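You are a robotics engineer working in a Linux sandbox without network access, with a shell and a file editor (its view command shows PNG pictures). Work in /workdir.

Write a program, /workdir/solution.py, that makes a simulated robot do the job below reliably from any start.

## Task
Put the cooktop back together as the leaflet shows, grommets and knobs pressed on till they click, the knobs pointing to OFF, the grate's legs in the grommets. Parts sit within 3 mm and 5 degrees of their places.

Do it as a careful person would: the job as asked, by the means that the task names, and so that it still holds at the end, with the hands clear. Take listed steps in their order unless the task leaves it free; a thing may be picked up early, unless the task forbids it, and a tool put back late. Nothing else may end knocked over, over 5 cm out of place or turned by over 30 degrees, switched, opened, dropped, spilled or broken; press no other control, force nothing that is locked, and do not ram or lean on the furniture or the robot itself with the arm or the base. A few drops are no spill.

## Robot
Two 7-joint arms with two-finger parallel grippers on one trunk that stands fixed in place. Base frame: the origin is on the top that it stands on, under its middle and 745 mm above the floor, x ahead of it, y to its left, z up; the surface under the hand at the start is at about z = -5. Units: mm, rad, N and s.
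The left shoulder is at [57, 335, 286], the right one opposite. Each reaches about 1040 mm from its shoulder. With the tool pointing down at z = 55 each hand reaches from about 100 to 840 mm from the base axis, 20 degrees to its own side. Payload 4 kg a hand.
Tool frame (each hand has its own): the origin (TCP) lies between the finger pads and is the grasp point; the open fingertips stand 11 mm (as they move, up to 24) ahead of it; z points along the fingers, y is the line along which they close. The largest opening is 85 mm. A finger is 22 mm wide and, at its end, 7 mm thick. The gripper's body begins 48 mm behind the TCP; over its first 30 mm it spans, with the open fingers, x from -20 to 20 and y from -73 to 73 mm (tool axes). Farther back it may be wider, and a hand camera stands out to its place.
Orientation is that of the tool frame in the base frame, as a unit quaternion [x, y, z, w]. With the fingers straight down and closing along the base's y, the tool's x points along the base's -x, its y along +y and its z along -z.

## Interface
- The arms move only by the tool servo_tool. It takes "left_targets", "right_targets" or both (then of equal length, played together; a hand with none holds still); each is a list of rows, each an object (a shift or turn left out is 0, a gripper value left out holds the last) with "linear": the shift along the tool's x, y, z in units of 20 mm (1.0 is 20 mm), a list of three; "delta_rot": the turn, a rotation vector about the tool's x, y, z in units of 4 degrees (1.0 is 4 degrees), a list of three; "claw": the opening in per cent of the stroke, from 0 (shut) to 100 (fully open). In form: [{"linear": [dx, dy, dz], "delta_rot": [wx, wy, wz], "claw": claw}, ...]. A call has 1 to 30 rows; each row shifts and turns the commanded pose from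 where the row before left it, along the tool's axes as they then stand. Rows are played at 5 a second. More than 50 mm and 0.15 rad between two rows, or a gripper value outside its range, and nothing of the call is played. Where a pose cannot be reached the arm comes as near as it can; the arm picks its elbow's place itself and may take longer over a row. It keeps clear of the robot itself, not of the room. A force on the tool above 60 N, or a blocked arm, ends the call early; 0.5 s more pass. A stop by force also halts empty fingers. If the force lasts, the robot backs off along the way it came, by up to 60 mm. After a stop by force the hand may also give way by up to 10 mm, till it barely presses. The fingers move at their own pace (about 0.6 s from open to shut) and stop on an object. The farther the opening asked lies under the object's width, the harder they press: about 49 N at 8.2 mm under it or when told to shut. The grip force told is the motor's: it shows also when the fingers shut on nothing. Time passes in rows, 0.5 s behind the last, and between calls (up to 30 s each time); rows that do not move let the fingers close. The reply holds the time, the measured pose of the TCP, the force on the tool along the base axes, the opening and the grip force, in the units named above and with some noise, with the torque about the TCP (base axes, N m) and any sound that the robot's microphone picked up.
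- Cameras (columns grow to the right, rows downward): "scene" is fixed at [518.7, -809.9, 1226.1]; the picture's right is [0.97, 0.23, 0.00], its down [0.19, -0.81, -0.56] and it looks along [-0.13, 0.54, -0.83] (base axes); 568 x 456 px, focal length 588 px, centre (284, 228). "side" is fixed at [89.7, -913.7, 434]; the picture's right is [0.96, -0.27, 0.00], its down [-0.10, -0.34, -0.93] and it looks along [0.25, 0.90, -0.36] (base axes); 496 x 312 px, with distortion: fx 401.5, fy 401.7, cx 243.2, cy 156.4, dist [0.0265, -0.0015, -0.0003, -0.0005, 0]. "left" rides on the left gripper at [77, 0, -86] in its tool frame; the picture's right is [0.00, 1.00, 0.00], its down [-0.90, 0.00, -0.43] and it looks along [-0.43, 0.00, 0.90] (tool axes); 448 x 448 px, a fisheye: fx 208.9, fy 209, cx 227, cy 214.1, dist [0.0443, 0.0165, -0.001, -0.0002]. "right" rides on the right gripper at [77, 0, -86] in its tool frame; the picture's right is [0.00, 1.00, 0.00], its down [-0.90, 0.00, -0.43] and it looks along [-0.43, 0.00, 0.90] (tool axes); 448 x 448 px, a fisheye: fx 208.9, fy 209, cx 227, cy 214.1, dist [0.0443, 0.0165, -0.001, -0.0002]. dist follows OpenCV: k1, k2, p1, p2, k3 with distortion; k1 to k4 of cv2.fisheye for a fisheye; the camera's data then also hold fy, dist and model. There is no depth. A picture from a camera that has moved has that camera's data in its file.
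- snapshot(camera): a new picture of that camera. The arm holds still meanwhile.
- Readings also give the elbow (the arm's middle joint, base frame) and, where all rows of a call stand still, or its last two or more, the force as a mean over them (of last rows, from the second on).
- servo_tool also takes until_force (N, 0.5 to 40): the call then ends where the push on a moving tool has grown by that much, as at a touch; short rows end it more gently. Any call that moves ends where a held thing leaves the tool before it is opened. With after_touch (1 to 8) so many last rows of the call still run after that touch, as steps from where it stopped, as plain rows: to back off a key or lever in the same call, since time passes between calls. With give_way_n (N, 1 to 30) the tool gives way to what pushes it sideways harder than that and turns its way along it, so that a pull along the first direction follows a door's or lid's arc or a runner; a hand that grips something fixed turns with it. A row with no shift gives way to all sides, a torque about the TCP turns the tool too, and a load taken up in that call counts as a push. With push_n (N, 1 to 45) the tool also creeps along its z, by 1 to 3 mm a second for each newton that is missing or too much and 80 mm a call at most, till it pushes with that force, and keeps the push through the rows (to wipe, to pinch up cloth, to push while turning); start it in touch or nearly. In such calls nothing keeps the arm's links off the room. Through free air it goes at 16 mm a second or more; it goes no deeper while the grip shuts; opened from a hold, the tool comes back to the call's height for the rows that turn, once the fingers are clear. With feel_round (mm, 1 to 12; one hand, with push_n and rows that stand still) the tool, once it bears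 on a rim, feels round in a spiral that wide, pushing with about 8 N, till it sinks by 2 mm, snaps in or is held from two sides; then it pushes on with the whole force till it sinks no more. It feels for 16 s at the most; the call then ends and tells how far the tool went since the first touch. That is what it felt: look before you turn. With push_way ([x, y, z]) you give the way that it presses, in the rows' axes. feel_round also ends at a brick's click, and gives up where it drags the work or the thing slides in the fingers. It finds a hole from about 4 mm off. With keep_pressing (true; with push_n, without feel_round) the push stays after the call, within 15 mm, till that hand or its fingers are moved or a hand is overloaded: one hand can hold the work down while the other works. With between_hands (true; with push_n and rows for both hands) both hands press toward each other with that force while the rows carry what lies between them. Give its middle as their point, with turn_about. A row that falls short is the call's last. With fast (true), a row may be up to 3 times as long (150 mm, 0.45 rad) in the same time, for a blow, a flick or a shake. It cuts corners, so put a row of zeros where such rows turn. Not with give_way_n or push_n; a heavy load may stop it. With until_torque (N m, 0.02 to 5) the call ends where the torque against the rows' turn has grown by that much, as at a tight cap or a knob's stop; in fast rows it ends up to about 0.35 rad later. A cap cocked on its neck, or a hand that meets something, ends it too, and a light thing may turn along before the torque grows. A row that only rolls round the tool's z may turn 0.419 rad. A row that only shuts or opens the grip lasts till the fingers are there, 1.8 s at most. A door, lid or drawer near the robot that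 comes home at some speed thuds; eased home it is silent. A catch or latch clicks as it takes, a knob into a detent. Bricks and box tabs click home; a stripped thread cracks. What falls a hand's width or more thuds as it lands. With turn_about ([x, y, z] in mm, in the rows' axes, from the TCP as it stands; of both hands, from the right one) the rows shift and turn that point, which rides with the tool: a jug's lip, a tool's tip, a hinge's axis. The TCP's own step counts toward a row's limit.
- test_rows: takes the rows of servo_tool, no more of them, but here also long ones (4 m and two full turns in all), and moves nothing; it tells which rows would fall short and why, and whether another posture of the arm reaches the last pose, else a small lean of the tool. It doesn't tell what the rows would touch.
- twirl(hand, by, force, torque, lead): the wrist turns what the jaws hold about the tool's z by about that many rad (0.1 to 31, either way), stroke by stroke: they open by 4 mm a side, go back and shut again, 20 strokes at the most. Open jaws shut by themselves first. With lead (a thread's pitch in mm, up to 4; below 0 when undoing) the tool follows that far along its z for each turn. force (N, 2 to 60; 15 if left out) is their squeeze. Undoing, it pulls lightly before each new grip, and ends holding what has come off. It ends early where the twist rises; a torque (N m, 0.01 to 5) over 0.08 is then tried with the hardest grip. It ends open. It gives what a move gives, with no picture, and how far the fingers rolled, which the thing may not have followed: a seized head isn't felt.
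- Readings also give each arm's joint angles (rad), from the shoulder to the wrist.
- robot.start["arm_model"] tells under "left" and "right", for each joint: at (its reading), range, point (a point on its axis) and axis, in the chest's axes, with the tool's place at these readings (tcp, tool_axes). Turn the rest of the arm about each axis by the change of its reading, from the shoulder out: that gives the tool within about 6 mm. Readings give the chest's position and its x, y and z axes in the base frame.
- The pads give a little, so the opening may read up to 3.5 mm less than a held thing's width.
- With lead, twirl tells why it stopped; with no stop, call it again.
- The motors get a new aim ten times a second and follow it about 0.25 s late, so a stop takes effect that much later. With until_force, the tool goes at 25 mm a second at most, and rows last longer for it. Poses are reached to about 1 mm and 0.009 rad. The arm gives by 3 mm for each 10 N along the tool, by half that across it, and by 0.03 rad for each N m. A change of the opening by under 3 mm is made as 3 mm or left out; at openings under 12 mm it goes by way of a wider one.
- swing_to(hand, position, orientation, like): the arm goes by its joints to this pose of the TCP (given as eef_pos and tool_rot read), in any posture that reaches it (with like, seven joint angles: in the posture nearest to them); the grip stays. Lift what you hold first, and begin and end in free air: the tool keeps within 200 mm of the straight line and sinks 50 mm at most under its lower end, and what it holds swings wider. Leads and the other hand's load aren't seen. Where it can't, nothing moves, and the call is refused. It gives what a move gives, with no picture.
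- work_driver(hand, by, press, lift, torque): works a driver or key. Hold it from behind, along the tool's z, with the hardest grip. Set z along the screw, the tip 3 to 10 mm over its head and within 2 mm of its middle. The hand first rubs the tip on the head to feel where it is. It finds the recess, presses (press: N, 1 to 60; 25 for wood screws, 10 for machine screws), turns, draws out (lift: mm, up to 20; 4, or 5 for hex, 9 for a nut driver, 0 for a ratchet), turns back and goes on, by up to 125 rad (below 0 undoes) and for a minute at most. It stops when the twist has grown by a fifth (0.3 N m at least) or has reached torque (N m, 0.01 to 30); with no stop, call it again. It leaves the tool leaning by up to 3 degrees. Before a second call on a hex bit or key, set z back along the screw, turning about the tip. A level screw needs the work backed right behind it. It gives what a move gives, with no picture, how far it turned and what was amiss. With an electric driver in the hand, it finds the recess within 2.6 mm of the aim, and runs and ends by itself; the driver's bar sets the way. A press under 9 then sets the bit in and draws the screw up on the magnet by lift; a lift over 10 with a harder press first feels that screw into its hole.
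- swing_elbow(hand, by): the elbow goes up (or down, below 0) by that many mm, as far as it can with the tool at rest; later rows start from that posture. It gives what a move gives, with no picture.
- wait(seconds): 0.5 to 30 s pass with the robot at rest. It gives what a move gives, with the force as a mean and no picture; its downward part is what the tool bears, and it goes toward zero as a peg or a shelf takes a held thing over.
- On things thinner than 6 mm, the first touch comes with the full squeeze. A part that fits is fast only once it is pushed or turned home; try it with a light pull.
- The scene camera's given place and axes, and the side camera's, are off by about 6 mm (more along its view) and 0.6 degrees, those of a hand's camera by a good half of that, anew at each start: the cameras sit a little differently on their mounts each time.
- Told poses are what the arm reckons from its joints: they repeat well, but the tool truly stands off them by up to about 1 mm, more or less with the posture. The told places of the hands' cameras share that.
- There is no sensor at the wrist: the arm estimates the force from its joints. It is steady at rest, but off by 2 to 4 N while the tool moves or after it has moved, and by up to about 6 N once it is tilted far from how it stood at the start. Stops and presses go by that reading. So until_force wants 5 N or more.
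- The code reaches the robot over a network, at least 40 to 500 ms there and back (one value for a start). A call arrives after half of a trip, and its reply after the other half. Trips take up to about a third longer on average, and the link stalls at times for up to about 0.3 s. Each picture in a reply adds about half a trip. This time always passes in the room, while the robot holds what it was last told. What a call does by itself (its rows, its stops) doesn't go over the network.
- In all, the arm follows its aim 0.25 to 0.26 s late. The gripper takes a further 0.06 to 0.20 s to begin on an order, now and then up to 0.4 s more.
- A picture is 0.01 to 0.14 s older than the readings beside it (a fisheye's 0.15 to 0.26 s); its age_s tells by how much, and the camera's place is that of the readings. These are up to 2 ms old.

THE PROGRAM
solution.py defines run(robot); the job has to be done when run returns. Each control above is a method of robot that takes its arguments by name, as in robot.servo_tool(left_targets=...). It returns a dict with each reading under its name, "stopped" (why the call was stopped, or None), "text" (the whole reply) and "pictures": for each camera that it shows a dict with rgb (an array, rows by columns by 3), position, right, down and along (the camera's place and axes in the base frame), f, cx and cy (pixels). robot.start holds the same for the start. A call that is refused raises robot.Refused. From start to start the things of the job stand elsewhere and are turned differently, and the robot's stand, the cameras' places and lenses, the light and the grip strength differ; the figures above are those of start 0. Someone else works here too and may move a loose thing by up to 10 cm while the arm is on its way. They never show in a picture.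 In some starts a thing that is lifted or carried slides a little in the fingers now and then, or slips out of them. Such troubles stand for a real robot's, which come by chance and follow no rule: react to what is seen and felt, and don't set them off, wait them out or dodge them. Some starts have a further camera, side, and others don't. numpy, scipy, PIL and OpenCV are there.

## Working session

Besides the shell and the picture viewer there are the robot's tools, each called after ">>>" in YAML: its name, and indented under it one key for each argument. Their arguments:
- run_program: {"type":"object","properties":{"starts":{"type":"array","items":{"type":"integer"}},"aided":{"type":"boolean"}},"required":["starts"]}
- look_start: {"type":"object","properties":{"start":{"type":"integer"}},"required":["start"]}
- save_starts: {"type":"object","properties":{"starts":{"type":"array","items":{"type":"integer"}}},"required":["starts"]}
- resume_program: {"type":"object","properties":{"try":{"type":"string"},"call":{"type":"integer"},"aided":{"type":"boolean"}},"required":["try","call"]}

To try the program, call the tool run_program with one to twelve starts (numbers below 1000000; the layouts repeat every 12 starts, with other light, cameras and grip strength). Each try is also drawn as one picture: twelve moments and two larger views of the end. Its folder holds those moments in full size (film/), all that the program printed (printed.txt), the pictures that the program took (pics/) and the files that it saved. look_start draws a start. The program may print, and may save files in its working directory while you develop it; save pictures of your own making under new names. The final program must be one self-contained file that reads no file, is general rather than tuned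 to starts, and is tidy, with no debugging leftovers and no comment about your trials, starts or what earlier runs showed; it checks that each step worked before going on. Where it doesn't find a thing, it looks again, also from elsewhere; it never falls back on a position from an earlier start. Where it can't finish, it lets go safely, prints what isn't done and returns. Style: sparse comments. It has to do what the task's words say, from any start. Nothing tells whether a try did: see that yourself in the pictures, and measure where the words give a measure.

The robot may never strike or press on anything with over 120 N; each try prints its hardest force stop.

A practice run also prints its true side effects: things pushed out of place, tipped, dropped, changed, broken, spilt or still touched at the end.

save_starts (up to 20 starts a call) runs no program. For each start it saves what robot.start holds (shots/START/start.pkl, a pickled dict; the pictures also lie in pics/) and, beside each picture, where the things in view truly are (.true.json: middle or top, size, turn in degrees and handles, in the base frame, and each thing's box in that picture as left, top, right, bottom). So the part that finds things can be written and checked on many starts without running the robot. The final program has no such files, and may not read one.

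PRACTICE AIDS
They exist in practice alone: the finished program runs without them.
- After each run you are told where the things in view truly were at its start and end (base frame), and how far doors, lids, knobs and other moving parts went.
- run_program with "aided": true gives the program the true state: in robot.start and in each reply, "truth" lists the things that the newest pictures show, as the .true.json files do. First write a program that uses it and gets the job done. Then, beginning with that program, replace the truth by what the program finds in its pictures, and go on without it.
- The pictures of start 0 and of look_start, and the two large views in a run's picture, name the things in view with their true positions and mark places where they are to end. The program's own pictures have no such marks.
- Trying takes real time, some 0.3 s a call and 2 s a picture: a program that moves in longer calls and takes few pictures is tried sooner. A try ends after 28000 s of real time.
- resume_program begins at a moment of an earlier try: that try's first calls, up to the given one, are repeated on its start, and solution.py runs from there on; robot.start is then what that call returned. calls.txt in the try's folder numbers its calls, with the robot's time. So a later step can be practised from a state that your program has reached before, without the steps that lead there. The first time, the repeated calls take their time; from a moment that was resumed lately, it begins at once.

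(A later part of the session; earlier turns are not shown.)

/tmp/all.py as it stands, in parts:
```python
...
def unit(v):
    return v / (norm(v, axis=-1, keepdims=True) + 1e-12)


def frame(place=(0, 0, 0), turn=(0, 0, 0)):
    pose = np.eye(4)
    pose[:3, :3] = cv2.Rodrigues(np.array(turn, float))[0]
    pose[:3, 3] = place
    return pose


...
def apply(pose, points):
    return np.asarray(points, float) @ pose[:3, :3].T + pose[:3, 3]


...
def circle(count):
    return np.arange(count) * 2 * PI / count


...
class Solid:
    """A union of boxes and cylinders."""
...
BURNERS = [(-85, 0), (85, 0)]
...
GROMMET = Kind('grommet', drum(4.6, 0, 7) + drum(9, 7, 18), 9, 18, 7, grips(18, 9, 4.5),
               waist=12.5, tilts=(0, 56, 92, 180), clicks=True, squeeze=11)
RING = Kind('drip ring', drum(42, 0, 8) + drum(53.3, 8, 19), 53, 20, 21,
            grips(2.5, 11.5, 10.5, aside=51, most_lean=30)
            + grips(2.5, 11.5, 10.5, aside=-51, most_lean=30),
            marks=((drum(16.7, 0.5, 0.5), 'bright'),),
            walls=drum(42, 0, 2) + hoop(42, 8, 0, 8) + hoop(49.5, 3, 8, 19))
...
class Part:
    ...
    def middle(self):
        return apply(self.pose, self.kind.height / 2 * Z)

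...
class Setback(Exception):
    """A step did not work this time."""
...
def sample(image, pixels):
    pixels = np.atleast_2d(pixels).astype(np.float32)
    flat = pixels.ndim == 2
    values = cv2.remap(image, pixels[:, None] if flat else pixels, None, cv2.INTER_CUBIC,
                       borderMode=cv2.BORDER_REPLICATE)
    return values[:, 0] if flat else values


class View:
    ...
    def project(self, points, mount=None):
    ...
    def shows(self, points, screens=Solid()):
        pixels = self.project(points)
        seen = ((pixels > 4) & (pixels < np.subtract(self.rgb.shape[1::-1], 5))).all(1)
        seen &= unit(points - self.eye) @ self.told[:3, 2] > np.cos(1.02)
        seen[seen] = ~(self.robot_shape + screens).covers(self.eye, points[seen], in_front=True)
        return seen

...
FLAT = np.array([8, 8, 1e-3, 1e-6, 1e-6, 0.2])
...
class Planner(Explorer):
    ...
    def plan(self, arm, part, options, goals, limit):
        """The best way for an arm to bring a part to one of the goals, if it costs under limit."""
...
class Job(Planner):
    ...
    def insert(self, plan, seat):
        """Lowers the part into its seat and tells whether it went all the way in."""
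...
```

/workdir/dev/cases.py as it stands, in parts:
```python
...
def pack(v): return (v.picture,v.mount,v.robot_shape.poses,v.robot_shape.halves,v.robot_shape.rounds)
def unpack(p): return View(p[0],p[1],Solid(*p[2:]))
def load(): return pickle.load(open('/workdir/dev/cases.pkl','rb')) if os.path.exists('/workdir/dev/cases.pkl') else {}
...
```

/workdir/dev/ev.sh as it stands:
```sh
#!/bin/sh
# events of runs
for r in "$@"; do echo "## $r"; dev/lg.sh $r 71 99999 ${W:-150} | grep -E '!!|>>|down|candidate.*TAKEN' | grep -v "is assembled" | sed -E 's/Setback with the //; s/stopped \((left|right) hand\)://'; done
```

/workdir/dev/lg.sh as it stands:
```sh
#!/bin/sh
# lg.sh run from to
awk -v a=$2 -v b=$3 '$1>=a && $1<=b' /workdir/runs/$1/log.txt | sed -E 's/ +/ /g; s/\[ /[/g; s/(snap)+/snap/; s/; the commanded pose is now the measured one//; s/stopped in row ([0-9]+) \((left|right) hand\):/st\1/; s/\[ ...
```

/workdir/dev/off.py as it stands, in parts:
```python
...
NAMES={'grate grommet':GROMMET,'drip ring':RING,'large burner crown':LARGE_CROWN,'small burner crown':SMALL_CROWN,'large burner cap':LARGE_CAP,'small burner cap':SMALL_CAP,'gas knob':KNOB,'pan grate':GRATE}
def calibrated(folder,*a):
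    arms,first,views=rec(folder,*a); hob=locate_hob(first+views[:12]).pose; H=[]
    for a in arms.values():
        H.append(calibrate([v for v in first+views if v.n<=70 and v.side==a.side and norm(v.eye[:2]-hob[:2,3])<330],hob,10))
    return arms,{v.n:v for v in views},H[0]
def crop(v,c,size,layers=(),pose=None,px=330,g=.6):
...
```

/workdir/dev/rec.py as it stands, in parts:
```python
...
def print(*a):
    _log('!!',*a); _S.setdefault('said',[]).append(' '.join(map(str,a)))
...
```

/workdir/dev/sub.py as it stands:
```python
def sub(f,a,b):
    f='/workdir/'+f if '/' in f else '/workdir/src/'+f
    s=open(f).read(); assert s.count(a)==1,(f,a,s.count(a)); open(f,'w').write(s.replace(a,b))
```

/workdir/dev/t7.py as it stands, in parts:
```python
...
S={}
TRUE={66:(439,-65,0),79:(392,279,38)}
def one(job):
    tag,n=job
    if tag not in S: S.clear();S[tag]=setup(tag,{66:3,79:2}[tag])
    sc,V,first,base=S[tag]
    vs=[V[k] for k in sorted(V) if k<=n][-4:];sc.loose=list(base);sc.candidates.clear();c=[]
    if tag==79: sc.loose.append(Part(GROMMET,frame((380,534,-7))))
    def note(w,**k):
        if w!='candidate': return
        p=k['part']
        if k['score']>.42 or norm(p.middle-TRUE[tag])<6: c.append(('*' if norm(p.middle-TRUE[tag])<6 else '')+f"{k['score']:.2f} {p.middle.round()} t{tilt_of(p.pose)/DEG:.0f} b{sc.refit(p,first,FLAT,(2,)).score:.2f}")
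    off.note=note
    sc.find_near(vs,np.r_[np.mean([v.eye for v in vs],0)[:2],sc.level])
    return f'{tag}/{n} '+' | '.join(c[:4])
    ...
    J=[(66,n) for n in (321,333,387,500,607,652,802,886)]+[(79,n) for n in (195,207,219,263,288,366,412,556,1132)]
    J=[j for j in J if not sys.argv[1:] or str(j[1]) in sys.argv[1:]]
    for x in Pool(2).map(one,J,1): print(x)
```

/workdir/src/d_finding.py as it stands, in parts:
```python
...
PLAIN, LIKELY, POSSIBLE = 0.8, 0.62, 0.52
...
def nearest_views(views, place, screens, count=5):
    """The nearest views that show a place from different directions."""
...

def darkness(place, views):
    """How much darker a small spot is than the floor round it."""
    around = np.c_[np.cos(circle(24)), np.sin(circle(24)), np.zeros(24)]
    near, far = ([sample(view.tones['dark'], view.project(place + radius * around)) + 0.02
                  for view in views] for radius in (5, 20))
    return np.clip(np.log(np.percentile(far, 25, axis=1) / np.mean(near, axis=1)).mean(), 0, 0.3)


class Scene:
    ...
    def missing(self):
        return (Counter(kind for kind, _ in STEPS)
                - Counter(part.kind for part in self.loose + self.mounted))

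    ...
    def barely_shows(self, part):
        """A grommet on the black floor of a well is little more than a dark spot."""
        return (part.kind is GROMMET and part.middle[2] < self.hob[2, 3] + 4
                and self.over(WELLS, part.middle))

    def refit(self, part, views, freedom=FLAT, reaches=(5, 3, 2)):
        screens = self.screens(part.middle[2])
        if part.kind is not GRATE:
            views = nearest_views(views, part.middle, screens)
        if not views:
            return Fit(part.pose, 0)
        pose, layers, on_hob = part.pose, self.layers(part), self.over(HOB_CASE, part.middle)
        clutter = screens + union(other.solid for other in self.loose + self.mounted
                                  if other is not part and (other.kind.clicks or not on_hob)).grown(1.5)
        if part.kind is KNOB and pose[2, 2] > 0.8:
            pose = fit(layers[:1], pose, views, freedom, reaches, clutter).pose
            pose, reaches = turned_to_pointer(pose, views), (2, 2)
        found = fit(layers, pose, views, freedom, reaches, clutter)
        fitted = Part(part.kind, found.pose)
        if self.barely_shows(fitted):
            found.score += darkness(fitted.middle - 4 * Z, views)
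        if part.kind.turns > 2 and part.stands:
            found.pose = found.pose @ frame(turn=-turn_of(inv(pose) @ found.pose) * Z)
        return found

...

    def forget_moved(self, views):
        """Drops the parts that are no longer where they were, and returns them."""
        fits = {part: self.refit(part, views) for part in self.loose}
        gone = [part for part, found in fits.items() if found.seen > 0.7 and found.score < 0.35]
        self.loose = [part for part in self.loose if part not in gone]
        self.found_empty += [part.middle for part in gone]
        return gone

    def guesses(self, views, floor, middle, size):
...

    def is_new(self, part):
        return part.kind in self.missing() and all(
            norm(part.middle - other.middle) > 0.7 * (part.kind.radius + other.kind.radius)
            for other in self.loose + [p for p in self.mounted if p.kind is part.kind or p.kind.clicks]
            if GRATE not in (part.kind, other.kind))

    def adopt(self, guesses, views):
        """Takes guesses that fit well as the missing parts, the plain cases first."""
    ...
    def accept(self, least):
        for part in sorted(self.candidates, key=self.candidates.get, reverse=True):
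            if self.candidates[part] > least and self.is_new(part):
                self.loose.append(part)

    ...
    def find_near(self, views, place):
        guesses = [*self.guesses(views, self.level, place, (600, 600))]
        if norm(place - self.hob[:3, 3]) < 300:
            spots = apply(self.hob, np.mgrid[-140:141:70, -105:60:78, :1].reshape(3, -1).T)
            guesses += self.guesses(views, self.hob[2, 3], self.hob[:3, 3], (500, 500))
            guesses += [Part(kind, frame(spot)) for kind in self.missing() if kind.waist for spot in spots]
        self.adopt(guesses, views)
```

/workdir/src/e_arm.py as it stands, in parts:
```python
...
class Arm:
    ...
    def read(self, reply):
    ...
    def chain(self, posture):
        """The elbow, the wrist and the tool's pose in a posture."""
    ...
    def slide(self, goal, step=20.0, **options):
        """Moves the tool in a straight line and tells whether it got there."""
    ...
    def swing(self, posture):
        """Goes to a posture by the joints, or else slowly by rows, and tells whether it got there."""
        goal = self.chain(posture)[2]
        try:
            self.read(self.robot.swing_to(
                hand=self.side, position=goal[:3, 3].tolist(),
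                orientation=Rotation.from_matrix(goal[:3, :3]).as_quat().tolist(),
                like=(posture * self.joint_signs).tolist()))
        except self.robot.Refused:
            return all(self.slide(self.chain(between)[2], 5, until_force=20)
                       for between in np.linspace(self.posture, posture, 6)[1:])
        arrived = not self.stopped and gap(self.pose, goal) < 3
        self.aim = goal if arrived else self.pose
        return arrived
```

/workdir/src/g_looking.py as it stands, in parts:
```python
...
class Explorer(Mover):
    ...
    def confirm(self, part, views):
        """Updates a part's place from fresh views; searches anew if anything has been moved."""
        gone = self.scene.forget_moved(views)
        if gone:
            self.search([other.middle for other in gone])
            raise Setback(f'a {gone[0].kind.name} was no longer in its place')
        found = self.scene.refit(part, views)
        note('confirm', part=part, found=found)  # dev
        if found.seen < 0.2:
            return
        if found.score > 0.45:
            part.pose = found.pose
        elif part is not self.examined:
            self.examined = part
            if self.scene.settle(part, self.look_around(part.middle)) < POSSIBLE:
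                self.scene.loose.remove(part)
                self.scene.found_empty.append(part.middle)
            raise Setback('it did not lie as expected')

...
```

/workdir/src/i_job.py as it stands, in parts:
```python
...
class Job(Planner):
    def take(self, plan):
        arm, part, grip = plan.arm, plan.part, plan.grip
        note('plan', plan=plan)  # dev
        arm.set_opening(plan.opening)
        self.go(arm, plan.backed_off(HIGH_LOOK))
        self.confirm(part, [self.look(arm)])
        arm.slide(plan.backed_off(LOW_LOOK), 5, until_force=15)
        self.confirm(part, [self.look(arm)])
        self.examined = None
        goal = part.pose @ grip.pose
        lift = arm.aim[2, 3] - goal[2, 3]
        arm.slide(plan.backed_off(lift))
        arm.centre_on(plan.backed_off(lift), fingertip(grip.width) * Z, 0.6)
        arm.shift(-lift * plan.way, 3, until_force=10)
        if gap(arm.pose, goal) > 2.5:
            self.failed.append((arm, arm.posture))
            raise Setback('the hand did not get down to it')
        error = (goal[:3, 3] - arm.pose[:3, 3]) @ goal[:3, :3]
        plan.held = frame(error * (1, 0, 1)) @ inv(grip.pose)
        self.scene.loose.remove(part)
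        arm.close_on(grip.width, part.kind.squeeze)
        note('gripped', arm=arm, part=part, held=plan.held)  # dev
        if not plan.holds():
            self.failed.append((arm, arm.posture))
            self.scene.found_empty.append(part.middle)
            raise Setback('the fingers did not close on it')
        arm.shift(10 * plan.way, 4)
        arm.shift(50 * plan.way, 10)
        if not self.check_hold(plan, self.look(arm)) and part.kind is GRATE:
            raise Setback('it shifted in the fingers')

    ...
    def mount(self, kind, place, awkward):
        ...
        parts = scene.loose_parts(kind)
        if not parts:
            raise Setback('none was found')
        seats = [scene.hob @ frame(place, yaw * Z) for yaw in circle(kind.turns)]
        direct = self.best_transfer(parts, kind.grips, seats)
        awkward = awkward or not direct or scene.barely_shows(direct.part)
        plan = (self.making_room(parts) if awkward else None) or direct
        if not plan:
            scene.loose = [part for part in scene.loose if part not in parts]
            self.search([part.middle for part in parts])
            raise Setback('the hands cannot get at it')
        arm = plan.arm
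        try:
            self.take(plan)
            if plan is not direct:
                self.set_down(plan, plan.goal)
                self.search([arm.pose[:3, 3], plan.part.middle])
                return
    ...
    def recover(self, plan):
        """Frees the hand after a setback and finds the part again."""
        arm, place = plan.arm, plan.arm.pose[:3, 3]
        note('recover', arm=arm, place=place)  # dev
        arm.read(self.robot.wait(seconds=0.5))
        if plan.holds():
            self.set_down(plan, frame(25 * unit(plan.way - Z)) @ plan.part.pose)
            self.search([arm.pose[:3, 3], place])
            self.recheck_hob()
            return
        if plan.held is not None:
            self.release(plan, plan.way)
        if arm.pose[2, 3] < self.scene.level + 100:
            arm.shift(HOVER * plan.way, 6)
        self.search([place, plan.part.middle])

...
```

```bash
cd /workdir; W=130 dev/ev.sh 026_start80 026_start87 | grep -vE "^ ?(6|7)[0-9] " | uniq -f2 -c | cut -c5-
```

```text
  1 ## 026_start80
  1  129 317 candidate grommet [333.9 -128.1 39.5] tilt 90 0.83 TAKEN
  1  146 372 down w 13.6 g 15.9 F[0.8 -1.6 -0.3] true[3.1 -2.5 -3.3] tilt 92/92
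  1  164 405 candidate grommet [301.1 -296.2 4.1] tilt 89 0.87 TAKEN
  1  326 725 >> swing_to None INJECTED
  1  345 756 candidate drip ring [249.4 -353.2 5.6] tilt 0 0.93 TAKEN
  1  345 756 !! drip ring: the left arm stopped on its way: INJECTED.
  1  371 798 >> servo_tool None st10 the held thing left the tool
  1  501 1042 !! drip ring: it slipped out of the fingers.
  1  535 1124 >> servo_tool None st6 the held thing left the tool
  1  662 1370 !! drip ring: it did not go into its seat.
  1  803 1644 !! drip ring: it did not lie as expected.
 11  902 1845 !! drip ring: none was found.
  1 1900 3910 !! Stopped: the drip ring could not be mounted. Not mounted: drip ring, drip ring, large crown, small crown, large cap, 
  1 ## 026_start87
  1  429 1028 !! grommet: the left arm stopped on its way: None.
  3  440 1071 !! grommet: the right arm stopped on its way: None.
  4  464 1124 !! grommet: the left arm stopped on its way: None.
  3  495 1188 !! grommet: the right arm stopped on its way: None.
  1  516 1228 >> servo_tool None st2 the arm was blocked (arm near the robot's body)
  1  517 1230 !! grommet: the right arm stopped on its way: st2 the arm was blocked (arm near the robot's body).
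  2  526 1247 !! grommet: the right arm stopped on its way: None.
  1  537 1264 >> swing_to None  the arm was blocked (arm near the robot's body)
  1  538 1266 !! grommet: the right arm stopped on its way:  the arm was blocked (arm near the r
  1  538 1266 !! Stopped: the grommet could not be mounted. Not mounted: grommet, drip ring, drip ring, large crown, small crown, larg
```

```bash
cd /workdir; W=120 dev/ev.sh 026_start8[1-6] 2>/dev/null | head -0; for i in 81 82 83 84 85 86; do W=120 dev/ev.sh 026_start$i | grep -vE "^ ?(6|7)[0-9] |stopped on its way: INJ"; done
```

```text
## 026_start81
 116 260 candidate grommet [302.4 84.7 37.9] tilt 86 0.76 TAKEN
 244 565 candidate grommet [305.7 86.7 36.4] tilt 92 0.79 TAKEN
 244 565 !! grommet: it did not lie as expected.
 261 629 down w 15.1 g 20.8 F[0.1 -2.3 -0.2] true[0.2 2. -0.1] tilt 93/92
 275 647 candidate grommet [499.6 502.3 1.1] tilt 94 0.91 TAKEN
 426 898 >> swing_to None INJECTED
 441 919 candidate drip ring [367.9 36.4 53.6] tilt 8 0.66 TAKEN
 526 1061 candidate large crown [77.6 -134.5 5.1] tilt 0 0.81 TAKEN
 527 1066 !! large crown: a large crown was no longer in its place.
 596 1166 >> swing_to None INJECTED
 611 1190 candidate large cap [361.8 30.8 46.4] tilt 6 0.66 TAKEN
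## 026_start82
 288 651 candidate grommet [342.9 169.9 40.6] tilt 7 0.78 TAKEN
 289 669 !! grommet: a grommet was no longer in its place.
 302 694 down w 13.2 g 14.4 F[-2. -0.8 -1.2] stopped in row 18 (right hand) true[3.1 -0. 2.3] tilt 6/7
 426 999 candidate grommet [338.5 161.6 38.5] tilt 84 0.71 TAKEN
 438 1029 !! grommet: the fingers did not close on it.
 457 1065 down w 14.0 g 15.5 F[3.6 -3.1 5.4] true[7.6 0.3 -5.1] tilt 84/0
 472 1085 candidate grommet [461.5 -183.6 2.7] tilt 90 0.89 TAKEN
 608 1302 candidate grommet [411.2 -235.1 2.5] tilt 54 0.92 TAKEN
 609 1304 !! grommet: a grommet was no longer in its place.
 659 1389 >> swing_to None INJECTED
 676 1415 candidate drip ring [391. 117. 48.9] tilt 0 0.82 TAKEN
 782 1566 >> swing_to None INJECTED
 797 1588 candidate small crown [534.7 -128.1 6.9] tilt 0 0.90 TAKEN
 894 1732 >> swing_to None INJECTED
 909 1749 candidate grate [319.5 591. 16.4] tilt 0 0.92 TAKEN
 958 1832 >> swing_to None INJECTED
 974 1857 candidate knob [208.1 173.9 52.4] tilt 0 0.93 TAKEN
1024 1945 down w 34.0 g 50.4 F[1.1 -1.4 1.2] true[-0.2 0.3 1. ] tilt 0/0 yaw -2.8
1038 1961 candidate knob [460.6 660.3 7.4] tilt 0 0.96 TAKEN
## 026_start83
 174 367 candidate grommet [398.6 -35.4 39.7] tilt 91 1.06 TAKEN
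 186 412 !! grommet: the hand did not get down to it.
 202 437 candidate grommet [398.8 -35.1 39.6] tilt 92 0.72 TAKEN
 203 460 !! grommet: a grommet was no longer in its place.
 280 628 candidate grommet [398.5 -35.5 39.3] tilt 91 0.98 TAKEN
 281 640 !! grommet: a grommet was no longer in its place.
 298 667 !! grommet: it did not lie as expected.
 371 818 candidate grommet [398.7 -35.6 39.1] tilt 93 0.87 TAKEN
 372 836 !! grommet: a grommet was no longer in its place.
 444 988 candidate grommet [398.2 -35.6 38.8] tilt 91 0.82 TAKEN
 445 1002 !! grommet: a grommet was no longer in its place.
 465 1035 !! grommet: it did not lie as expected.
 485 1075 down w 15.7 g 16.3 F[0.1 0.1 2.5] true[-0.1 -0.3 -0.2] tilt 56/56
 501 1104 candidate grommet [256.8 420.9 2.9] tilt 54 0.90 TAKEN
 627 1328 candidate grommet [139.8 174.1 3.7] tilt 180 0.94 TAKEN
 628 1330 !! grommet: a grommet was no longer in its place.
 650 1379 down w 17.6 g 25.2 F[-1. -2.8 0.1] snap st18 true[-0.8 -0.1 -0.1] tilt 92/92
 666 1401 candidate grommet [260.9 419.9 3.1] tilt 93 0.88 TAKEN
 831 1652 >> servo_tool None st2 the held thing left the tool
 849 1672 candidate large cap [176.1 -76.1 1.7] tilt 0 0.98 TAKEN
 849 1672 !! large cap: it slipped out of the fingers.
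 951 1826 >> swing_to None INJECTED
 966 1844 candidate knob [204.6 103.4 8.2] tilt 0 0.92 TAKEN
## 026_start84
 104 228 candidate grommet [306.5 72.8 41.2] tilt 17 0.68 TAKEN
 115 276 !! grommet: the hand did not get down to it.
 133 312 down w 14.0 g 9.8 F[-0.7 0.8 0.7] true[1.3 0.6 -3.1] tilt 111/0
 151 347 candidate grommet [265.6 -210.5 6.3] tilt 52 0.92 TAKEN
 233 508 !! grommet: the right arm stopped on its way: None.
 254 536 !! grommet: the hand did not get down to it.
 380 778 >> swing_to None INJECTED
 400 816 candidate drip ring [281.5 -277.6 7.3] tilt 0 0.93 TAKEN
 503 995 >> swing_to None INJECTED
 519 1021 candidate small crown [308.3 -82.1 50.8] tilt 34 0.70 TAKEN
 558 1158 down w 39.6 g 38.7 F[-2.6 -0.7 3.2] stopped in row 15 (right hand) true[-6.4 0.1 1.6] tilt 18/35
 572 1178 candidate small crown [307. -77.4 50.5] tilt 19 0.84 TAKEN
 584 1214 !! small crown: it did not go into its seat.
 694 1417 >> swing_to None INJECTED
 709 1443 candidate grate [363.1 432. 26.8] tilt 2 0.82 TAKEN
 760 1547 >> swing_to None INJECTED
 775 1569 candidate knob [201.1 132.1 55.9] tilt 0 0.92 TAKEN
## 026_start85
 180 389 candidate grommet [332.3 -80.1 42. ] tilt 86 0.81 TAKEN
 196 442 down w 14.0 g 15.1 F[2.6 -3.1 -1.7] true[7.3 -0.1 -4.7] tilt 85/0
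 210 460 candidate grommet [426.9 -438.5 6.5] tilt 92 0.87 TAKEN
 489 910 >> swing_to None INJECTED
 504 931 candidate large cap [319.7 -210. 4.4] tilt 0 0.93 TAKEN
 599 1080 >> swing_to None INJECTED
 614 1100 candidate knob [109.9 53.8 14.8] tilt 91 0.68 TAKEN
 669 1233 down w 34.4 g 41.1 F[-4.8 1.3 3.9] snap true[0.6 -0.9 0.6] tilt 3/0 yaw -179.0
 688 1266 candidate knob [258.8 381.8 10.9] tilt 0 0.86 TAKEN
## 026_start86
 116 284 candidate grommet [342.1 40.7 43.3] tilt 39 1.05 TAKEN
 132 332 down w 14.1 g 12.7 F[-0.4 1.2 -0.7] st19 true[3.7 -1.9 -0.2] tilt 23/56
 146 353 candidate grommet [347.5 -127.1 8.6] tilt 94 0.90 TAKEN
 279 611 down w 13.7 g 10.6 F[0.6 2.1 3.8] snap true[-0.2 0.3 1. ] tilt 94/94
 293 631 candidate grommet [346.1 -127.9 8.7] tilt 92 0.88 TAKEN
 305 651 !! grommet: the right arm stopped on its way: None.
 362 763 >> swing_to None INJECTED
 378 791 candidate drip ring [390. -4.1 60.8] tilt 7 0.72 TAKEN
 478 967 >> swing_to None INJECTED
 493 993 candidate small crown [322.6 -25.3 57.9] tilt 0 0.88 TAKEN
 536 1069 >> swing_to None INJECTED
 551 1098 candidate large cap [267.8 -65.2 6.9] tilt 0 0.97 TAKEN
 625 1248 >> swing_to None INJECTED
 640 1272 candidate grate [297. 132.1 67.4] tilt 0 0.75 TAKEN
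```

```bash
cd /workdir; dev/lg.sh 026_start80 345 545 150 | grep -v "Looking from else"; echo; dev/lg.sh 026_start87 70 545 150 | grep -vE "confirm|held|hob |TAKEN" | head -50
```

```text
 345 756 candidate drip ring [249.4 -353.2 5.6] tilt 0 0.93 TAKEN
 345 756 !! Setback with the drip ring: the left arm stopped on its way: INJECTED.
 345 756 ===== drip ring [515.4 -442.2 5.6] right yaw -90 lean -0 -> yaw -19 lean 0 open 18.5 cost 0.5 
 349 764 confirm fit 0.94/0.90 [1. -0.2 0. ]  true[-0.4 0.4 -0.6] tilt 0/0
 352 769 confirm fit 0.82/0.78 [0. -0.2 0. ]  true[-0.4 0.6 -0.6] tilt 0/0
 355 775 gripped w 2.4 g 37.8 F[-0.5 -0.7 1.3] snap true[1.4 -0.6 0.7] tilt 0/0
 359 780 held w 2.4 g 37.9 F[-1.3 1.2 -0.3] snap true[1.5 -0.3 0.7] tilt 0/0
 359 780 sag w 2.4 g 37.9 F[-1.3 1.2 -0.3] snap fit 0.88/0.57 [2.2 -0.2 -0.8] [0.2 -0.1 -0.9] true[1.5 -0.3 0.7] tilt 0/0
 364 788 held w 1.5 g 37.1 F[-1.3 -0.7 0. ] true[-1.9 -0.5 8.5] tilt 3/0
 364 788 sag w 1.5 g 37.1 F[-1.3 -0.7 0. ] true[-1.9 -0.5 8.5] tilt 3/0
 364 788 hob 0.92/0.43 [1.16, 0.31, 0.05] -0.08
 371 798 >> servo_tool None st10 the held thing left the tool
 371 798 touch w 0.0 g 35.5 F[-1.8 0.3 0. ] stopped in row 10 (right hand) h 15.6 true[0.6 -1.1 15.7] tilt 0/0
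 374 802 recover w 0.0 g 35.9 F[-2.1 0.2 -0.8] place=[329.6 2.3 110. ]
 501 1042 !! Setback with the drip ring: it slipped out of the fingers.
 501 1042 ===== drip ring [249.4 -353.2 5.6] right yaw -165 lean -15 -> yaw -64 lean -15 open 18.5 cost 1.1 
 506 1062 confirm fit 0.87/1.00 [0.3 -0.5 0. ]  true[-0.7 -0.4 -0.6] tilt 0/0
 509 1068 confirm fit 0.77/0.79 [-0. 0.3 0. ]  true[-0.7 -0.6 -0.6] tilt 0/0
 513 1074 gripped w 4.4 g 40.5 F[-0.5 -0.5 0.1] true[-1.6 -0.9 0.1] tilt 0/0
 517 1079 held w 4.4 g 40.7 F[-0.3 0. -1.4] true[-1.4 -0.4 -0.2] tilt 0/0
 517 1079 sag w 4.4 g 40.7 F[-0.3 0. -1.4] fit 0.82/0.64 [-0.3 -0. -0.3] [1.1 -0.6 0.7] true[-1.4 -0.4 -0.2] tilt 0/0
 521 1087 held w 3.5 g 38.9 F[-1.9 -0.2 0.1] true[4.2 -0.4 3.1] tilt 7/0
 521 1087 sag w 3.5 g 38.9 F[-1.9 -0.2 0.1] true[4.2 -0.4 3.1] tilt 7/0
 521 1087 hob 0.94/0.30 [0.91, 0.28, 0.02] -0.09
 523 1092 touch w 3.5 g 39.1 F[-1.3 -1.9 5.2] stopped in row 11 (right hand) h 19.1 true[3.7 -1.1 -5.9] tilt 11/0
 524 1095 felt w 3.5 g 39.2 F[-0.8 -1.9 4.2] st6 h 15.1 true[3.6 -0.8 -12. ] tilt 18/0
 527 1098 held w 2.0 g 37.5 F[-1.4 -0.4 -1.5] true[13. 0.7 2.4] tilt 16/0
 527 1098 sag w 2.0 g 37.5 F[-1.4 -0.4 -1.5] true[13. 0.7 2.4] tilt 16/0
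 527 1098 hob 0.89/0.30 [1.06, 0.25, 0.03] -0.03
 534 1110 touch w 2.9 g 38.3 F[2.1 0. 3.4] stopped in row 13 (right hand) h 18.1 true[7.5 -0.9 -13. ] tilt 20/0
 535 1124 >> servo_tool None st6 the held thing left the tool
 535 1124 felt w 0.0 g 35.1 F[-2. -2.6 2.9] st6 h 9.3 true[-0.7 -2. 6.9] tilt 3/1
 536 1127 recover w 0.0 g 35.6 F[-1.5 -0.6 -0.1] place=[388.2 77.9 113.4]

 70 147 touched w 0.0 g 31.9 F[0.6 -0.5 3.7] st18 h 0.2
 71 149 furniture [745. -385.] (array([518.4, 220.7]), '0.60') (array([428.8, 464.1]), '0.86')
 71 149 explored [-2.9 0.5 4.6 2.4 5.2 -0.3 -0.5 -0.6] [0. -0. -0.4 -3. -0.8 1.5 -0.9 -0.5] [346. 218.3 -2.8] []
 71 149 ===== grommet [544.3 532.3 6.2] left yaw -75 lean -0 -> yaw -90 lean -30 open 34 cost 0.6 
 83 199 gripped w 14.0 g 12.7 F[0.9 0.6 4.4] true[0.6 0.1 0.6] tilt 0/0
 92 214 WELL [-63. 27.2 16.5] 30
 128 299 candidate grommet [168.7 438.2 3.1] tilt 40 0.46 
 202 502 candidate grommet [354.1 338.6 40.8] tilt 87 0.50 
 214 545 ===== grommet [603. 551. 6.2] left yaw 45 lean -0 -> yaw 69 lean 0 open 34 cost 0.7 
 225 574 gripped w 14.0 g 14.1 F[1.4 -1.1 3. ] true[-0.4 0. 1.1] tilt 0/0
 240 596 touch w 18.0 g 40.0 F[0.8 -0.3 4.1] st10 h 2.1 true[-0.6 -0.3 1.3] tilt 0/0
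 245 602 mounted fit 0.98/1.00 [-0.3 0.2 -0. ] [0. -0. 0.3] true[0. 0.3 0.8] tilt 0/0
 249 612 pressed w 0.0 g 29.1 F[-4.2 -0.6 24.7] h 1.3 true[0. 0.3 0.8] tilt 1/0
 250 615 pressed w 0.0 g 29.8 F[-11.3 -2.5 44.1] snap h 1.3 true[0. 0.3 -0.2] tilt 0/0
 251 617 ===== grommet [162.7 441. 6.2] left yaw 75 lean 30 -> yaw 54 lean 30 open 34 cost 1.9 
 263 638 gripped w 14.0 g 13.7 F[2.9 0.5 4.3] snap true[-0. 0.1 0.2] tilt 0/0
 279 663 touch w 17.5 g 39.9 F[0.8 -1.5 3.2] st10 h 3.6 true[-0. 0.2 -0.3] tilt 0/0
 280 680 felt w 18.0 g 39.7 F[0.4 0.9 9.3] h 3.5 true[-0.6 -0.3 -0.7] tilt 0/0
 285 686 mounted fit 0.96/1.00 [-1.2 0. -0. ] [0. -0. 0.9] true[-0.9 0.5 0.8] tilt 0/0
 289 698 pressed w 0.0 g 30.3 F[-4.7 1.9 24.8] snap h 1.4 true[-0.9 0.5 -0.2] tilt 0/0
 290 700 ===== grommet [145.2 397.9 6.2] left yaw -150 lean -30 -> yaw 114 lean -30 open 34 cost 2.3 
 302 724 gripped w 14.0 g 14.0 F[0.4 0.2 4.2] snap true[-0.1 0. 0.3] tilt 0/0
 312 740 touch w 17.5 g 39.8 F[0.5 -2.1 2.2] st11 h 3.4 true[0.4 -0.5 0.3] tilt 0/0
 317 746 mounted fit 0.91/1.00 [-0.7 1.2 -0. ] [0. 0. 0.8] true[0.2 0.4 0.8] tilt 0/0
 321 756 pressed w 0.0 g 30.1 F[-3.5 0.6 25.6] snap h 1.4 true[0.2 0.4 -0.2] tilt 0/0
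 391 921 candidate grommet [110.5 282.9 6. ] tilt 56 0.58 
 420 1001 ===== grommet [110.5 282.9 6. ] left yaw -7 lean 41 -> yaw 54 lean -15 open 34 cost 3.1 
 428 1027 recover w 34.0 g 0.0 F[1. -1.9 0.9] snap place=[132.7 279.8 107.5]
 429 1028 !! Setback with the grommet: the left arm stopped on its way: None.
 429 1028 ===== grommet [110.5 282.9 6. ] right yaw -7 lean 41 -> yaw -171 lean -15 open 34 cost 3.7 
 439 1070 recover w 34.5 g 0.1 F[-0.7 0.7 -1.3] place=[131.9 278.9 109. ]
 440 1071 !! Setback with the grommet: the right arm stopped on its way: None.
 440 1071 ===== grommet [110.5 282.9 6. ] right yaw -7 lean 41 -> yaw -21 lean -15 open 34 cost 3.3 
 443 1074 recover w 34.5 g 0.0 F[-0.8 1.1 -0.8] place=[132. 279.3 107.9]
 444 1075 !! Setback with the grommet: the right arm stopped on its way: None.
 444 1075 ===== grommet [110.5 282.9 6. ] right yaw 173 lean -26 -> yaw -36 lean 30 open 34 cost 4.3 
 452 1093 recover w 34.5 g 0.0 F[-0.7 2.3 -1.3] place=[131.7 281.9 110.7]
 453 1094 !! Setback with the grommet: the right arm stopped on its way: None.
 453 1094 ===== grommet [110.5 282.9 6. ] left yaw 2 lean 39 -> yaw 39 lean -15 open 34 cost 5.3 
 463 1122 recover w 34.0 g 0.0 F[3. -2.5 2.1] snap place=[133.2 277.6 114. ]
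 464 1124 !! Setback with the grommet: the left arm stopped on its way: None.
 464 1124 ===== grommet [110.5 282.9 6. ] left yaw -7 lean 41 -> yaw 60 lean -15 open 34 cost 4.4 
 470 1131 recover w 34.0 g 0.1 F[1.3 -2. 2.5] snap place=[133.8 279.5 111.4]
 471 1133 !! Setback with the grommet: the left arm stopped on its way: None.
 471 1133 ===== grommet [110.5 282.9 6. ] left yaw 2 lean 39 -> yaw -21 lean -15 open 34 cost 6.1 
 476 1138 recover w 34.0 g 0.0 F[1. -1.1 0.8] snap place=[133.4 280.3 110.6]
 477 1139 !! Setback with the grommet: the left arm stopped on its way: None.
 477 1139 ===== grommet [110.5 282.9 6. ] left yaw -7 lean 41 -> yaw -21 lean -15 open 34 cost 6.4 
 483 1146 recover w 34.0 g 0.0 F[0.6 -1.5 1.3] snap place=[135.2 281.7 109. ]
 484 1147 !! Setback with the grommet: the left arm stopped on its way: None.
```

```bash
cd /workdir/dev; cat > t9.py <<'EOF'
from off import *
import off,os
from cases import pack,unpack
if not os.path.exists('/tmp/c80.pkl'):
    arms,V,hob=calibrated('026_start80',lambda n:n<75 or 360<n<450 or 535<n<580);pickle.dump(({n:(pack(v),v.truth) for n,v in V.items()},hob),open('/tmp/c80.pkl','wb'));V=0
P,hob=pickle.load(open('/tmp/c80.pkl','rb'));V={n:unpack(p[0]) for n,p in P.items()}
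c=apply(hob,(-85,0,0));d=apply(hob,(85,0,0))
if __name__=='__main__':
    vs=[(n,v) for n,v in V.items() if n>371 and v.shows(np.array([c,d])).all() and norm(v.eye-c)<330]
    vs=vs[:4]+[x for x in vs if x[0]>535][:4]
    print([(n,round(norm(v.eye-c))) for n,v in vs])
    ims=[crop(v,c,150,px=260,g=.5) for n,v in vs]+[crop(v,d,150,px=260,g=.5) for n,v in vs[:4]]
    cv2.imwrite('/workdir/view/w80.png',np.vstack([np.hstack(ims[i:i+4]) for i in (0,4,8)])[...,::-1])
EOF
python t9.py
```

```text
[(380, 267), (383, 254), (386, 233), (389, 247), (542, 240), (545, 235), (551, 267), (567, 275)]
```

View /workdir/view/w80.png

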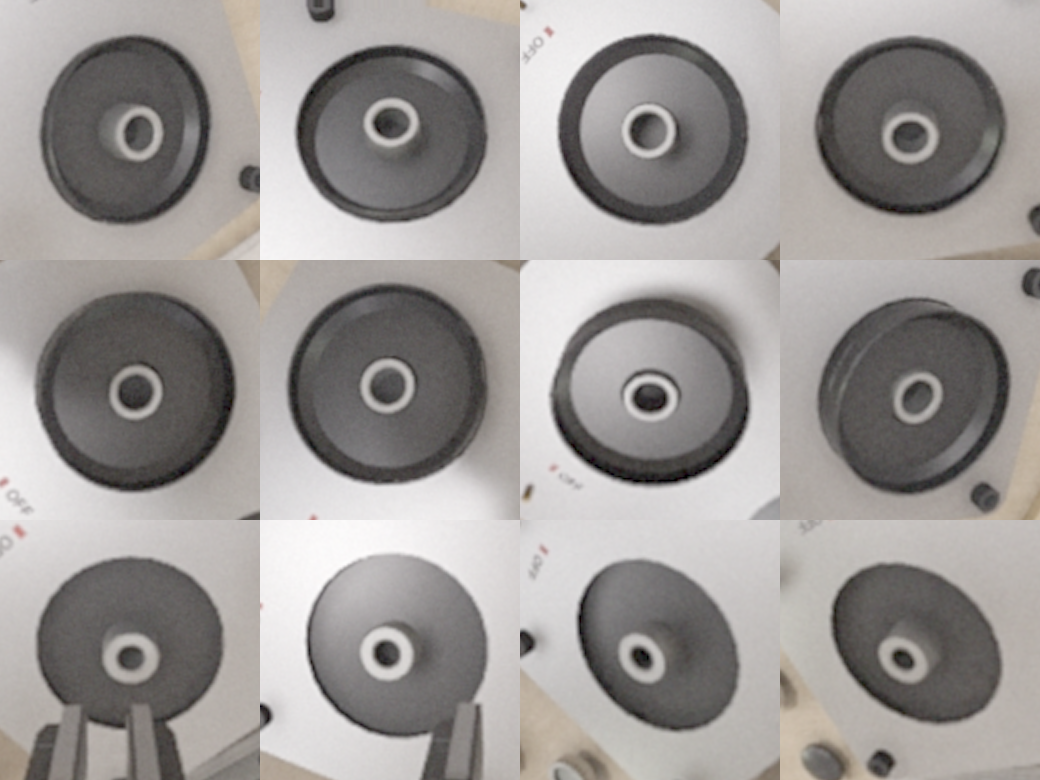

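```bash
cd /workdir/dev; cat > t10.py <<'EOF'
from off import *
import off,os
from cases import pack,unpack
ims=[]
for tag in (87,82,85):
    if not os.path.exists(f'/tmp/c{tag}.pkl'):
        arms,V,hob=calibrated(f'026_start{tag}',lambda n:n<430);pickle.dump(({n:(pack(v),v.truth) for n,v in V.items()},hob),open(f'/tmp/c{tag}.pkl','wb'));V=0
    P,hob=pickle.load(open(f'/tmp/c{tag}.pkl','rb'));V={n:unpack(p[0]) for n,p in P.items() if 90<n<135}
    T=[t for n,p in P.items() if 100<n<130 for t in p[1] if 'grommet' in t['name'] and t['centre'][2]>25][-1];c=np.array(T['centre']);print(T,apply(inv(hob),c))
    vs=[(n,v) for n,v in V.items() if v.shows(c[None])[0] and norm(v.eye-c)<330][:8]
    print([(n,round(norm(v.eye-c))) for n,v in vs])
    ims+=[crop(v,c,90,px=200,g=.5) for n,v in vs[:6]]
cv2.imwrite('/workdir/view/w87.png',np.vstack([np.hstack(ims[i:i+6]) for i in (0,6,12)])[...,::-1])
EOF
python t10.py
```

```text
{'name': 'grate grommet', 'centre': [404.0, 286.0, 42.0], 'size': [18.0, 18.0, 18.0], 'yaw': -162.0, 'tilt': 90, 'foot_top_z': [29.0, 54.0]} [-73.71  25.45  -0.05]
[(95, 243), (98, 243), (101, 242), (104, 242), (113, 298), (119, 232), (122, 271), (125, 276)]
{'name': 'grate grommet', 'centre': [343.0, 169.0, 39.0], 'size': [18.0, 18.0, 18.0], 'yaw': 96.0, 'tilt': 0, 'foot_top_z': [30.0, 48.0]} [-50.8   -5.     0.42]
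[(95, 246), (98, 246), (101, 246), (104, 246), (114, 319), (120, 233), (123, 253), (126, 269)]
{'name': 'grate grommet', 'centre': [341.0, -78.0, 42.0], 'size': [18.0, 18.0, 18.0], 'yaw': -11.0, 'tilt': 0, 'foot_top_z': [33.0, 51.0]} [ 92.03 -33.14  -0.54]
[(97, 243), (100, 243), (103, 244), (106, 243), (117, 305), (120, 274), (123, 289), (126, 244)]
```

View /workdir/view/w87.png

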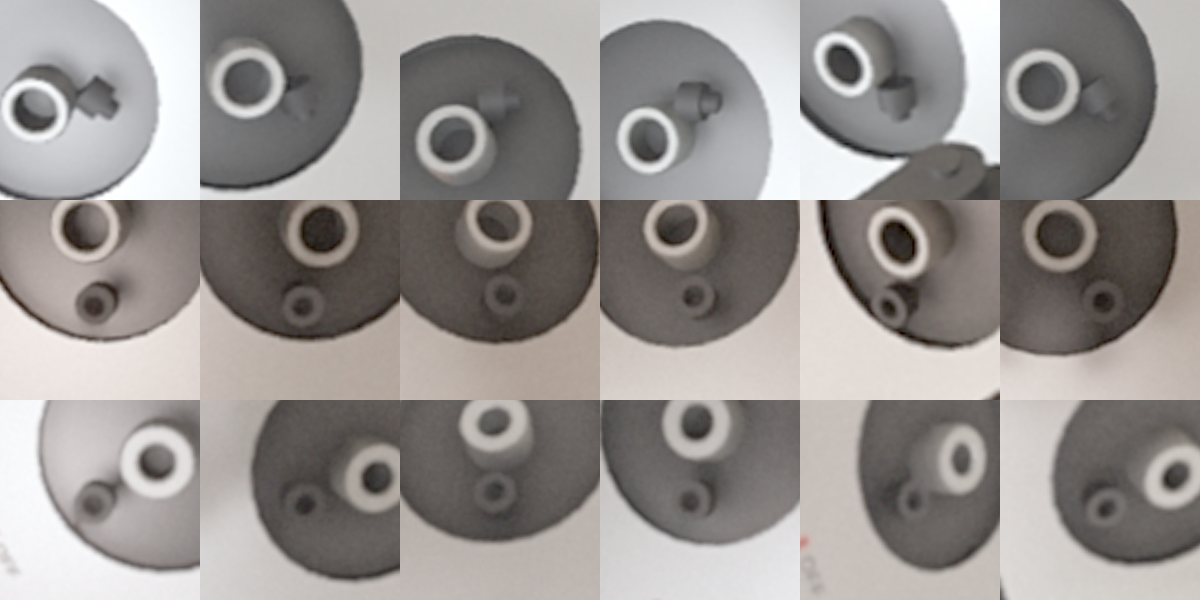

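```bash
cd /workdir; cat > /tmp/e.py <<'EOF'
import sys; sys.path.insert(0,'/workdir/dev')
from sub import sub
sub('e_arm.py','''        except self.robot.Refused:
            return all(self.slide(self.chain(between)[2], 5, until_force=20)
                       for between in np.linspace(self.posture, posture, 6)[1:])
''','''        except self.robot.Refused as refusal:
            raise Setback(f'the {self.side} arm refused a swing: {refusal}') from None
''')
sub('e_arm.py','''        """Goes to a posture by the joints, or else slowly by rows, and tells whether it got there."""
''','')
sub('d_finding.py','''def darkness(place, views):
    """How much darker a small spot is than the floor round it."""
    around = np.c_[np.cos(circle(24)), np.sin(circle(24)), np.zeros(24)]
    near, far = ([sample(view.tones['dark'], view.project(place + radius * around)) + 0.02
                  for view in views] for radius in (5, 20))
    return np.clip(np.log(np.percentile(far, 25, axis=1) / np.mean(near, axis=1)).mean(), 0, 0.3)
''','''def darkness(place, views, radii=(5, 20)):
    """How much darker the first of two circles round a place is than the second."""
    around = np.c_[np.cos(circle(24)), np.sin(circle(24)), np.zeros(24)]
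    first, second = ([sample(view.tones['dark'], view.project(place + radius * around)) + 0.02
                      for view in views] for radius in radii)
    return np.log(np.percentile(second, 25, axis=1) / np.mean(first, axis=1)).mean()
''')
sub('d_finding.py','found.score += darkness(fitted.middle - 4 * Z, views)','found.score += np.clip(darkness(fitted.middle - 4 * Z, views), 0, 0.3)')
sub('d_finding.py','''    def is_new(self''','''    def guesses_in_well(self, views, well):
        """The darkest spot may be a grommet, and a dark band is the wall of a drip ring."""
        views = nearest_views(views, well, Solid())
        if len(views) > 2:
            spots = [well + (radius * np.cos(angle), radius * np.sin(angle), -4)
                     for radius in range(25, 46, 5) for angle in circle(48)]
            yield Part(GROMMET, frame(max(spots, key=lambda spot: darkness(spot, views)) - 5 * Z))
            note('band', value=darkness(well, views, (47.5, 35)))  # dev
            if darkness(well, views, (47.5, 35)) > 0.2:
                self.candidates[Part(RING, frame(well - 9.5 * Z))] = LIKELY

    def is_new(self''')
sub('d_finding.py','''        self.adopt(guesses, views)
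''','''            for at in BURNERS:
                guesses += self.guesses_in_well(views, apply(self.hob, (*at, 0)))
        self.adopt(guesses, views)
''')
sub('d_finding.py','if self.candidates[part] > least','if self.candidates[part] >= least')
sub('d_finding.py','''        fits = {part: self.refit(part, views) for part in self.loose}
''','''        fits = {part: self.refit(part, views) for part in self.loose if not self.barely_shows(part)}
''')
sub('g_looking.py','''        if found.seen < 0.2:
''','''        if found.seen < 0.2 or self.scene.barely_shows(part):
''')
EOF
python /tmp/e.py; cd dev; python - <<'EOF'
s=open('t7.py').read()
s=s.replace("TRUE={66:(439,-65,0),79:(392,279,38)}","TRUE={66:(439,-65,0),79:(392,279,38),87:(404,286,42),82:(343,169,39),85:(341,-78,42),80:(346,51,41)}").replace("{66:3,79:2}[tag]","{66:3,79:2,80:4}.get(tag,0)")
s=s.replace("    if tag==79:","    if tag==80: sc.loose.remove([p for p in sc.loose if p.kind is RING and p.middle[0]>400][0])\n    if tag>80: sc.loose+=[Part(GROMMET,frame((3000,0,0))) for _ in range(3)]\n    if tag==79:")
s=s.replace("        if w!='candidate'","        if w=='band': c.append('band %.2f'%k['value'])\n        if w!='candidate'").replace("c[:4]","c[:5]").replace(" b{sc.refit(p,first,FLAT,(2,)).score:.2f}","")
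s=s.replace("    J=[j for","    J+=[(87,104),(87,128),(87,202),(82,104),(82,130),(85,106),(85,130),(80,389),(80,415),(80,402)]\n    J=[j for")
open('t7.py','w').write(s)
EOF
time python t7.py
```

```text
66/321 band 0.10 | *0.66 [439. -65.   0.] t90 | *0.66 [439. -65.   0.] t90 | 0.43 [356.  31.  38.] t23
66/333 band -0.09 | *0.70 [439. -65.   0.] t90 | 0.56 [151.  55.  36.] t92
66/387 band -0.14 | band 0.00
66/500 band 0.02 | *0.67 [439. -65.   1.] t87 | 0.53 [ 327. -188.    0.] t92 | 0.43 [358.  39.  36.] t92
66/607 band -0.00 | 0.53 [328.  23.  62.] t142 | 0.46 [373.   8.  36.] t84
66/652 band -0.13 | band -0.00 | 0.58 [538. 286.  -1.] t88
66/802 band -0.12 | band 0.01 | *0.29 [443. -67.   0.] t56
66/886 0.43 [196.  83.  36.] t105 | 0.42 [ 22. 289.   0.] t56
79/195 band 0.04 | *0.49 [394. 281.  38.] t56 | 0.47 [398. 288.  39.] t68
79/207 band -0.04 | *0.63 [390. 280.  39.] t19 | *0.61 [394. 281.  41.] t159
79/219 band 0.02 | band 0.15 | 0.48 [399. 278.  39.] t45 | 0.46 [339.  40.  38.] t56
79/263 band -0.02 | band -0.15 | *0.86 [392. 280.  38.] t0
79/288 band 0.09 | 0.45 [379. 204.  36.] t85 | 0.43 [390.  51.  38.] t92
79/366 band 0.01 | band 0.10 | 0.44 [323.  52.  37.] t65 | 0.42 [340.  40.  38.] t92
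79/412 band 0.01 | band -0.04 | *0.66 [391. 279.  38.] t180 | *0.65 [393. 278.  40.] t57 | 0.49 [ 515. -124.    2.] t56
79/556 band -0.02 | band 0.01 | *0.74 [394. 279.  41.] t156 | *0.66 [391. 280.  38.] t180 | 0.49 [419. -81.   2.] t85
79/1132 band -0.01 | band -0.00 | 0.42 [410. 282.  38.] t180
87/104 band -0.06 | band -0.00 | 0.97 [145. 397.   6.] t0
87/128 band -0.00 | band -0.04 | 0.98 [145. 398.   6.] t0
87/202 band 0.09 | 0.97 [162. 441.   6.] t0
82/104 band -0.01 | band 0.00 | 0.96 [476. 199.   3.] t0
82/130 band -0.03 | band -0.04 | 0.98 [268. 386.   3.] t0
85/106 band 0.00 | *0.62 [340. -77.  43.] t0 | 0.47 [330. -82.  41.] t63
85/130 band 0.06 | band 0.01 | *0.71 [341. -77.  43.] t0
80/389 band 0.29 | band -0.03
80/415 band 0.25 | band 0.03
80/402 
real	4m35.671s
user	8m51.111s
sys	0m2.873s
```

```bash
cd /workdir/dev; cat > t11.py <<'EOF'
from off import *
ar=np.c_[np.cos(circle(24)), np.sin(circle(24)), np.zeros(24)]
def one(r):
    arms,V,hob=calibrated(r,lambda n:n<700);out={0:[],1:[]}
    for n,v in V.items():
        for at in BURNERS:
            w=apply(hob,(*at,0))
            if not(200<norm(v.eye-w)<400 and unit(v.eye-w)[2]>.5 and v.shows(w+50*ar).all()): continue
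            T=[t for t in v.truth if t['name'] in NAMES and norm((w-t['centre'])[:2])<70]
            has=[t for t in T if t['name']=='drip ring' and norm(w-t['centre'])<5]
            if len(T)>len(has): continue
            s=lambda r,z:sample(v.tones['dark'],v.project(w+r*ar+z*Z))+.02
            out[len(has)].append([darkness(w,[v],(47.5,35)),np.log(np.percentile(s(35,0),25)/np.median(s(47.5,0))),np.log(np.percentile(s(32,0),25)/np.median(s(49,0))),np.log(np.median(s(33,0))/np.median(s(48,0)))])
    return r+' '+' '.join(f'{k}:{len(o)} {np.mean(o,0)}' for k,o in out.items() if o)
from multiprocessing import Pool
print('\n'.join(Pool(2).map(one,[f'026_start{i}' for i in (81,84,85,86)]+[f'025_start{i}' for i in (66,73,74,75,77)],1)))
EOF
python t11.py
```

```text
026_start81 0:37 [-0.05  0.02  0.09  0.19] 1:2 [0.01 0.11 0.14 0.17]
026_start84 0:37 [-0.02  0.06  0.12  0.19]
026_start85 0:27 [-0.02  0.06  0.11  0.2 ] 1:8 [0.29 0.39 0.52 0.56]
026_start86 0:42 [-0.07  0.01  0.06  0.16] 1:4 [-0.02  0.25  0.28  0.4 ]
025_start66 0:45 [-0.07 -0.01  0.05  0.17]
025_start73 0:35 [-0.01  0.07  0.12  0.2 ]
025_start74 0:34 [-0.07  0.03  0.08  0.17]
025_start75 0:36 [-0.01  0.05  0.11  0.18]
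025_start77 0:29 [-0.01  0.05  0.1   0.19] 1:1 [0.57 0.6  0.71 0.87]
```

```bash
cd /workdir; cat > /tmp/e.py <<'EOF'
import sys; sys.path.insert(0,'/workdir/dev')
from sub import sub
sub('d_finding.py','''            note('band', value=darkness(well, views, (47.5, 35)))  # dev
            if darkness(well, views, (47.5, 35)) > 0.2:
''','''            RING in self.missing() and note('band', value=darkness(well, views, (48.5, 33)))  # dev
            if darkness(well, views, (48.5, 33)) > 0.19:
''')
sub('d_finding.py','''        self.loose = [part for part in self.loose if part not in gone]
        self.found_empty += [part.middle for part in gone]
        return gone
''','''        self.forget(*gone)
        return gone
''')
sub('d_finding.py','''    def forget_moved(self''','''    def forget(self, *parts):
        self.loose = [part for part in self.loose if part not in parts]
        self.found_empty += [part.middle for part in parts]

    def forget_moved(self''')
sub('g_looking.py','''        self.examined = None
''','''        self.setbacks = Counter()
''')
sub('g_looking.py','''        elif part is not self.examined:
            self.examined = part
''','''        elif not self.setbacks[part]:
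''')
sub('g_looking.py','''                self.scene.loose.remove(part)
                self.scene.found_empty.append(part.middle)
''','''                self.scene.forget(part)
''')
sub('i_job.py','''        self.examined = None
''','')
sub('i_job.py','''            self.scene.found_empty.append(part.middle)
''','''            self.scene.forget(part)
''')
sub('i_job.py','''            scene.loose = [part for part in scene.loose if part not in parts]
''','''            scene.forget(*parts)
''')
sub('i_job.py','''        arm.read(self.robot.wait(seconds=0.5))
''','''        self.setbacks[plan.part] += 1
        if self.setbacks[plan.part] > 2:
            self.scene.forget(plan.part)
        arm.read(self.robot.wait(seconds=0.5))
''')
s=open('/workdir/dev/t7.py').read()
s=s.replace("    if tag>80: sc.loose+=[Part(GROMMET,frame((3000,0,0))) for _ in range(3)]\n","    if tag>80: sc.loose+=[p for p,m in sc.first_parts if p.kind is GROMMET and norm(m[:2]-{87:(545,533),82:(527,418),85:(553,331)}[tag])>9]\n")
open('/workdir/dev/t7.py','w').write(s)
EOF
python /tmp/e.py; for i in 82 85; do dev/lg.sh 026_start$i 60 80 | grep ====; done; cd dev; time python t7.py 104 128 202 130 106 389 415
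```

```text
 73 141 ===== grommet [526.8 419. 3. ] left yaw -75 lean 0 -> yaw -105 lean -0 open 34 cost 0.4 
 74 137 ===== grommet [190.1 99.3 6.4] left yaw -165 lean 0 -> yaw -120 lean -0 open 34 cost 0.4 
87/104 *0.70 [403. 285.  42.] t93
87/128 *0.43 [404. 285.  42.] t92
87/202 0.49 [354. 339.  41.] t87 | 0.42 [342.  89.  42.] t98
82/104 *0.77 [343. 169.  39.] t0
82/130 *0.62 [343. 169.  39.] t0
85/106 *0.62 [340. -77.  43.] t0 | 0.47 [330. -82.  41.] t63
85/130 *0.71 [341. -77.  43.] t0
80/389 band 0.30 | band 0.02
80/415 band 0.25 | band 0.09
real	2m12.691s
user	4m1.392s
sys	0m1.723s
```

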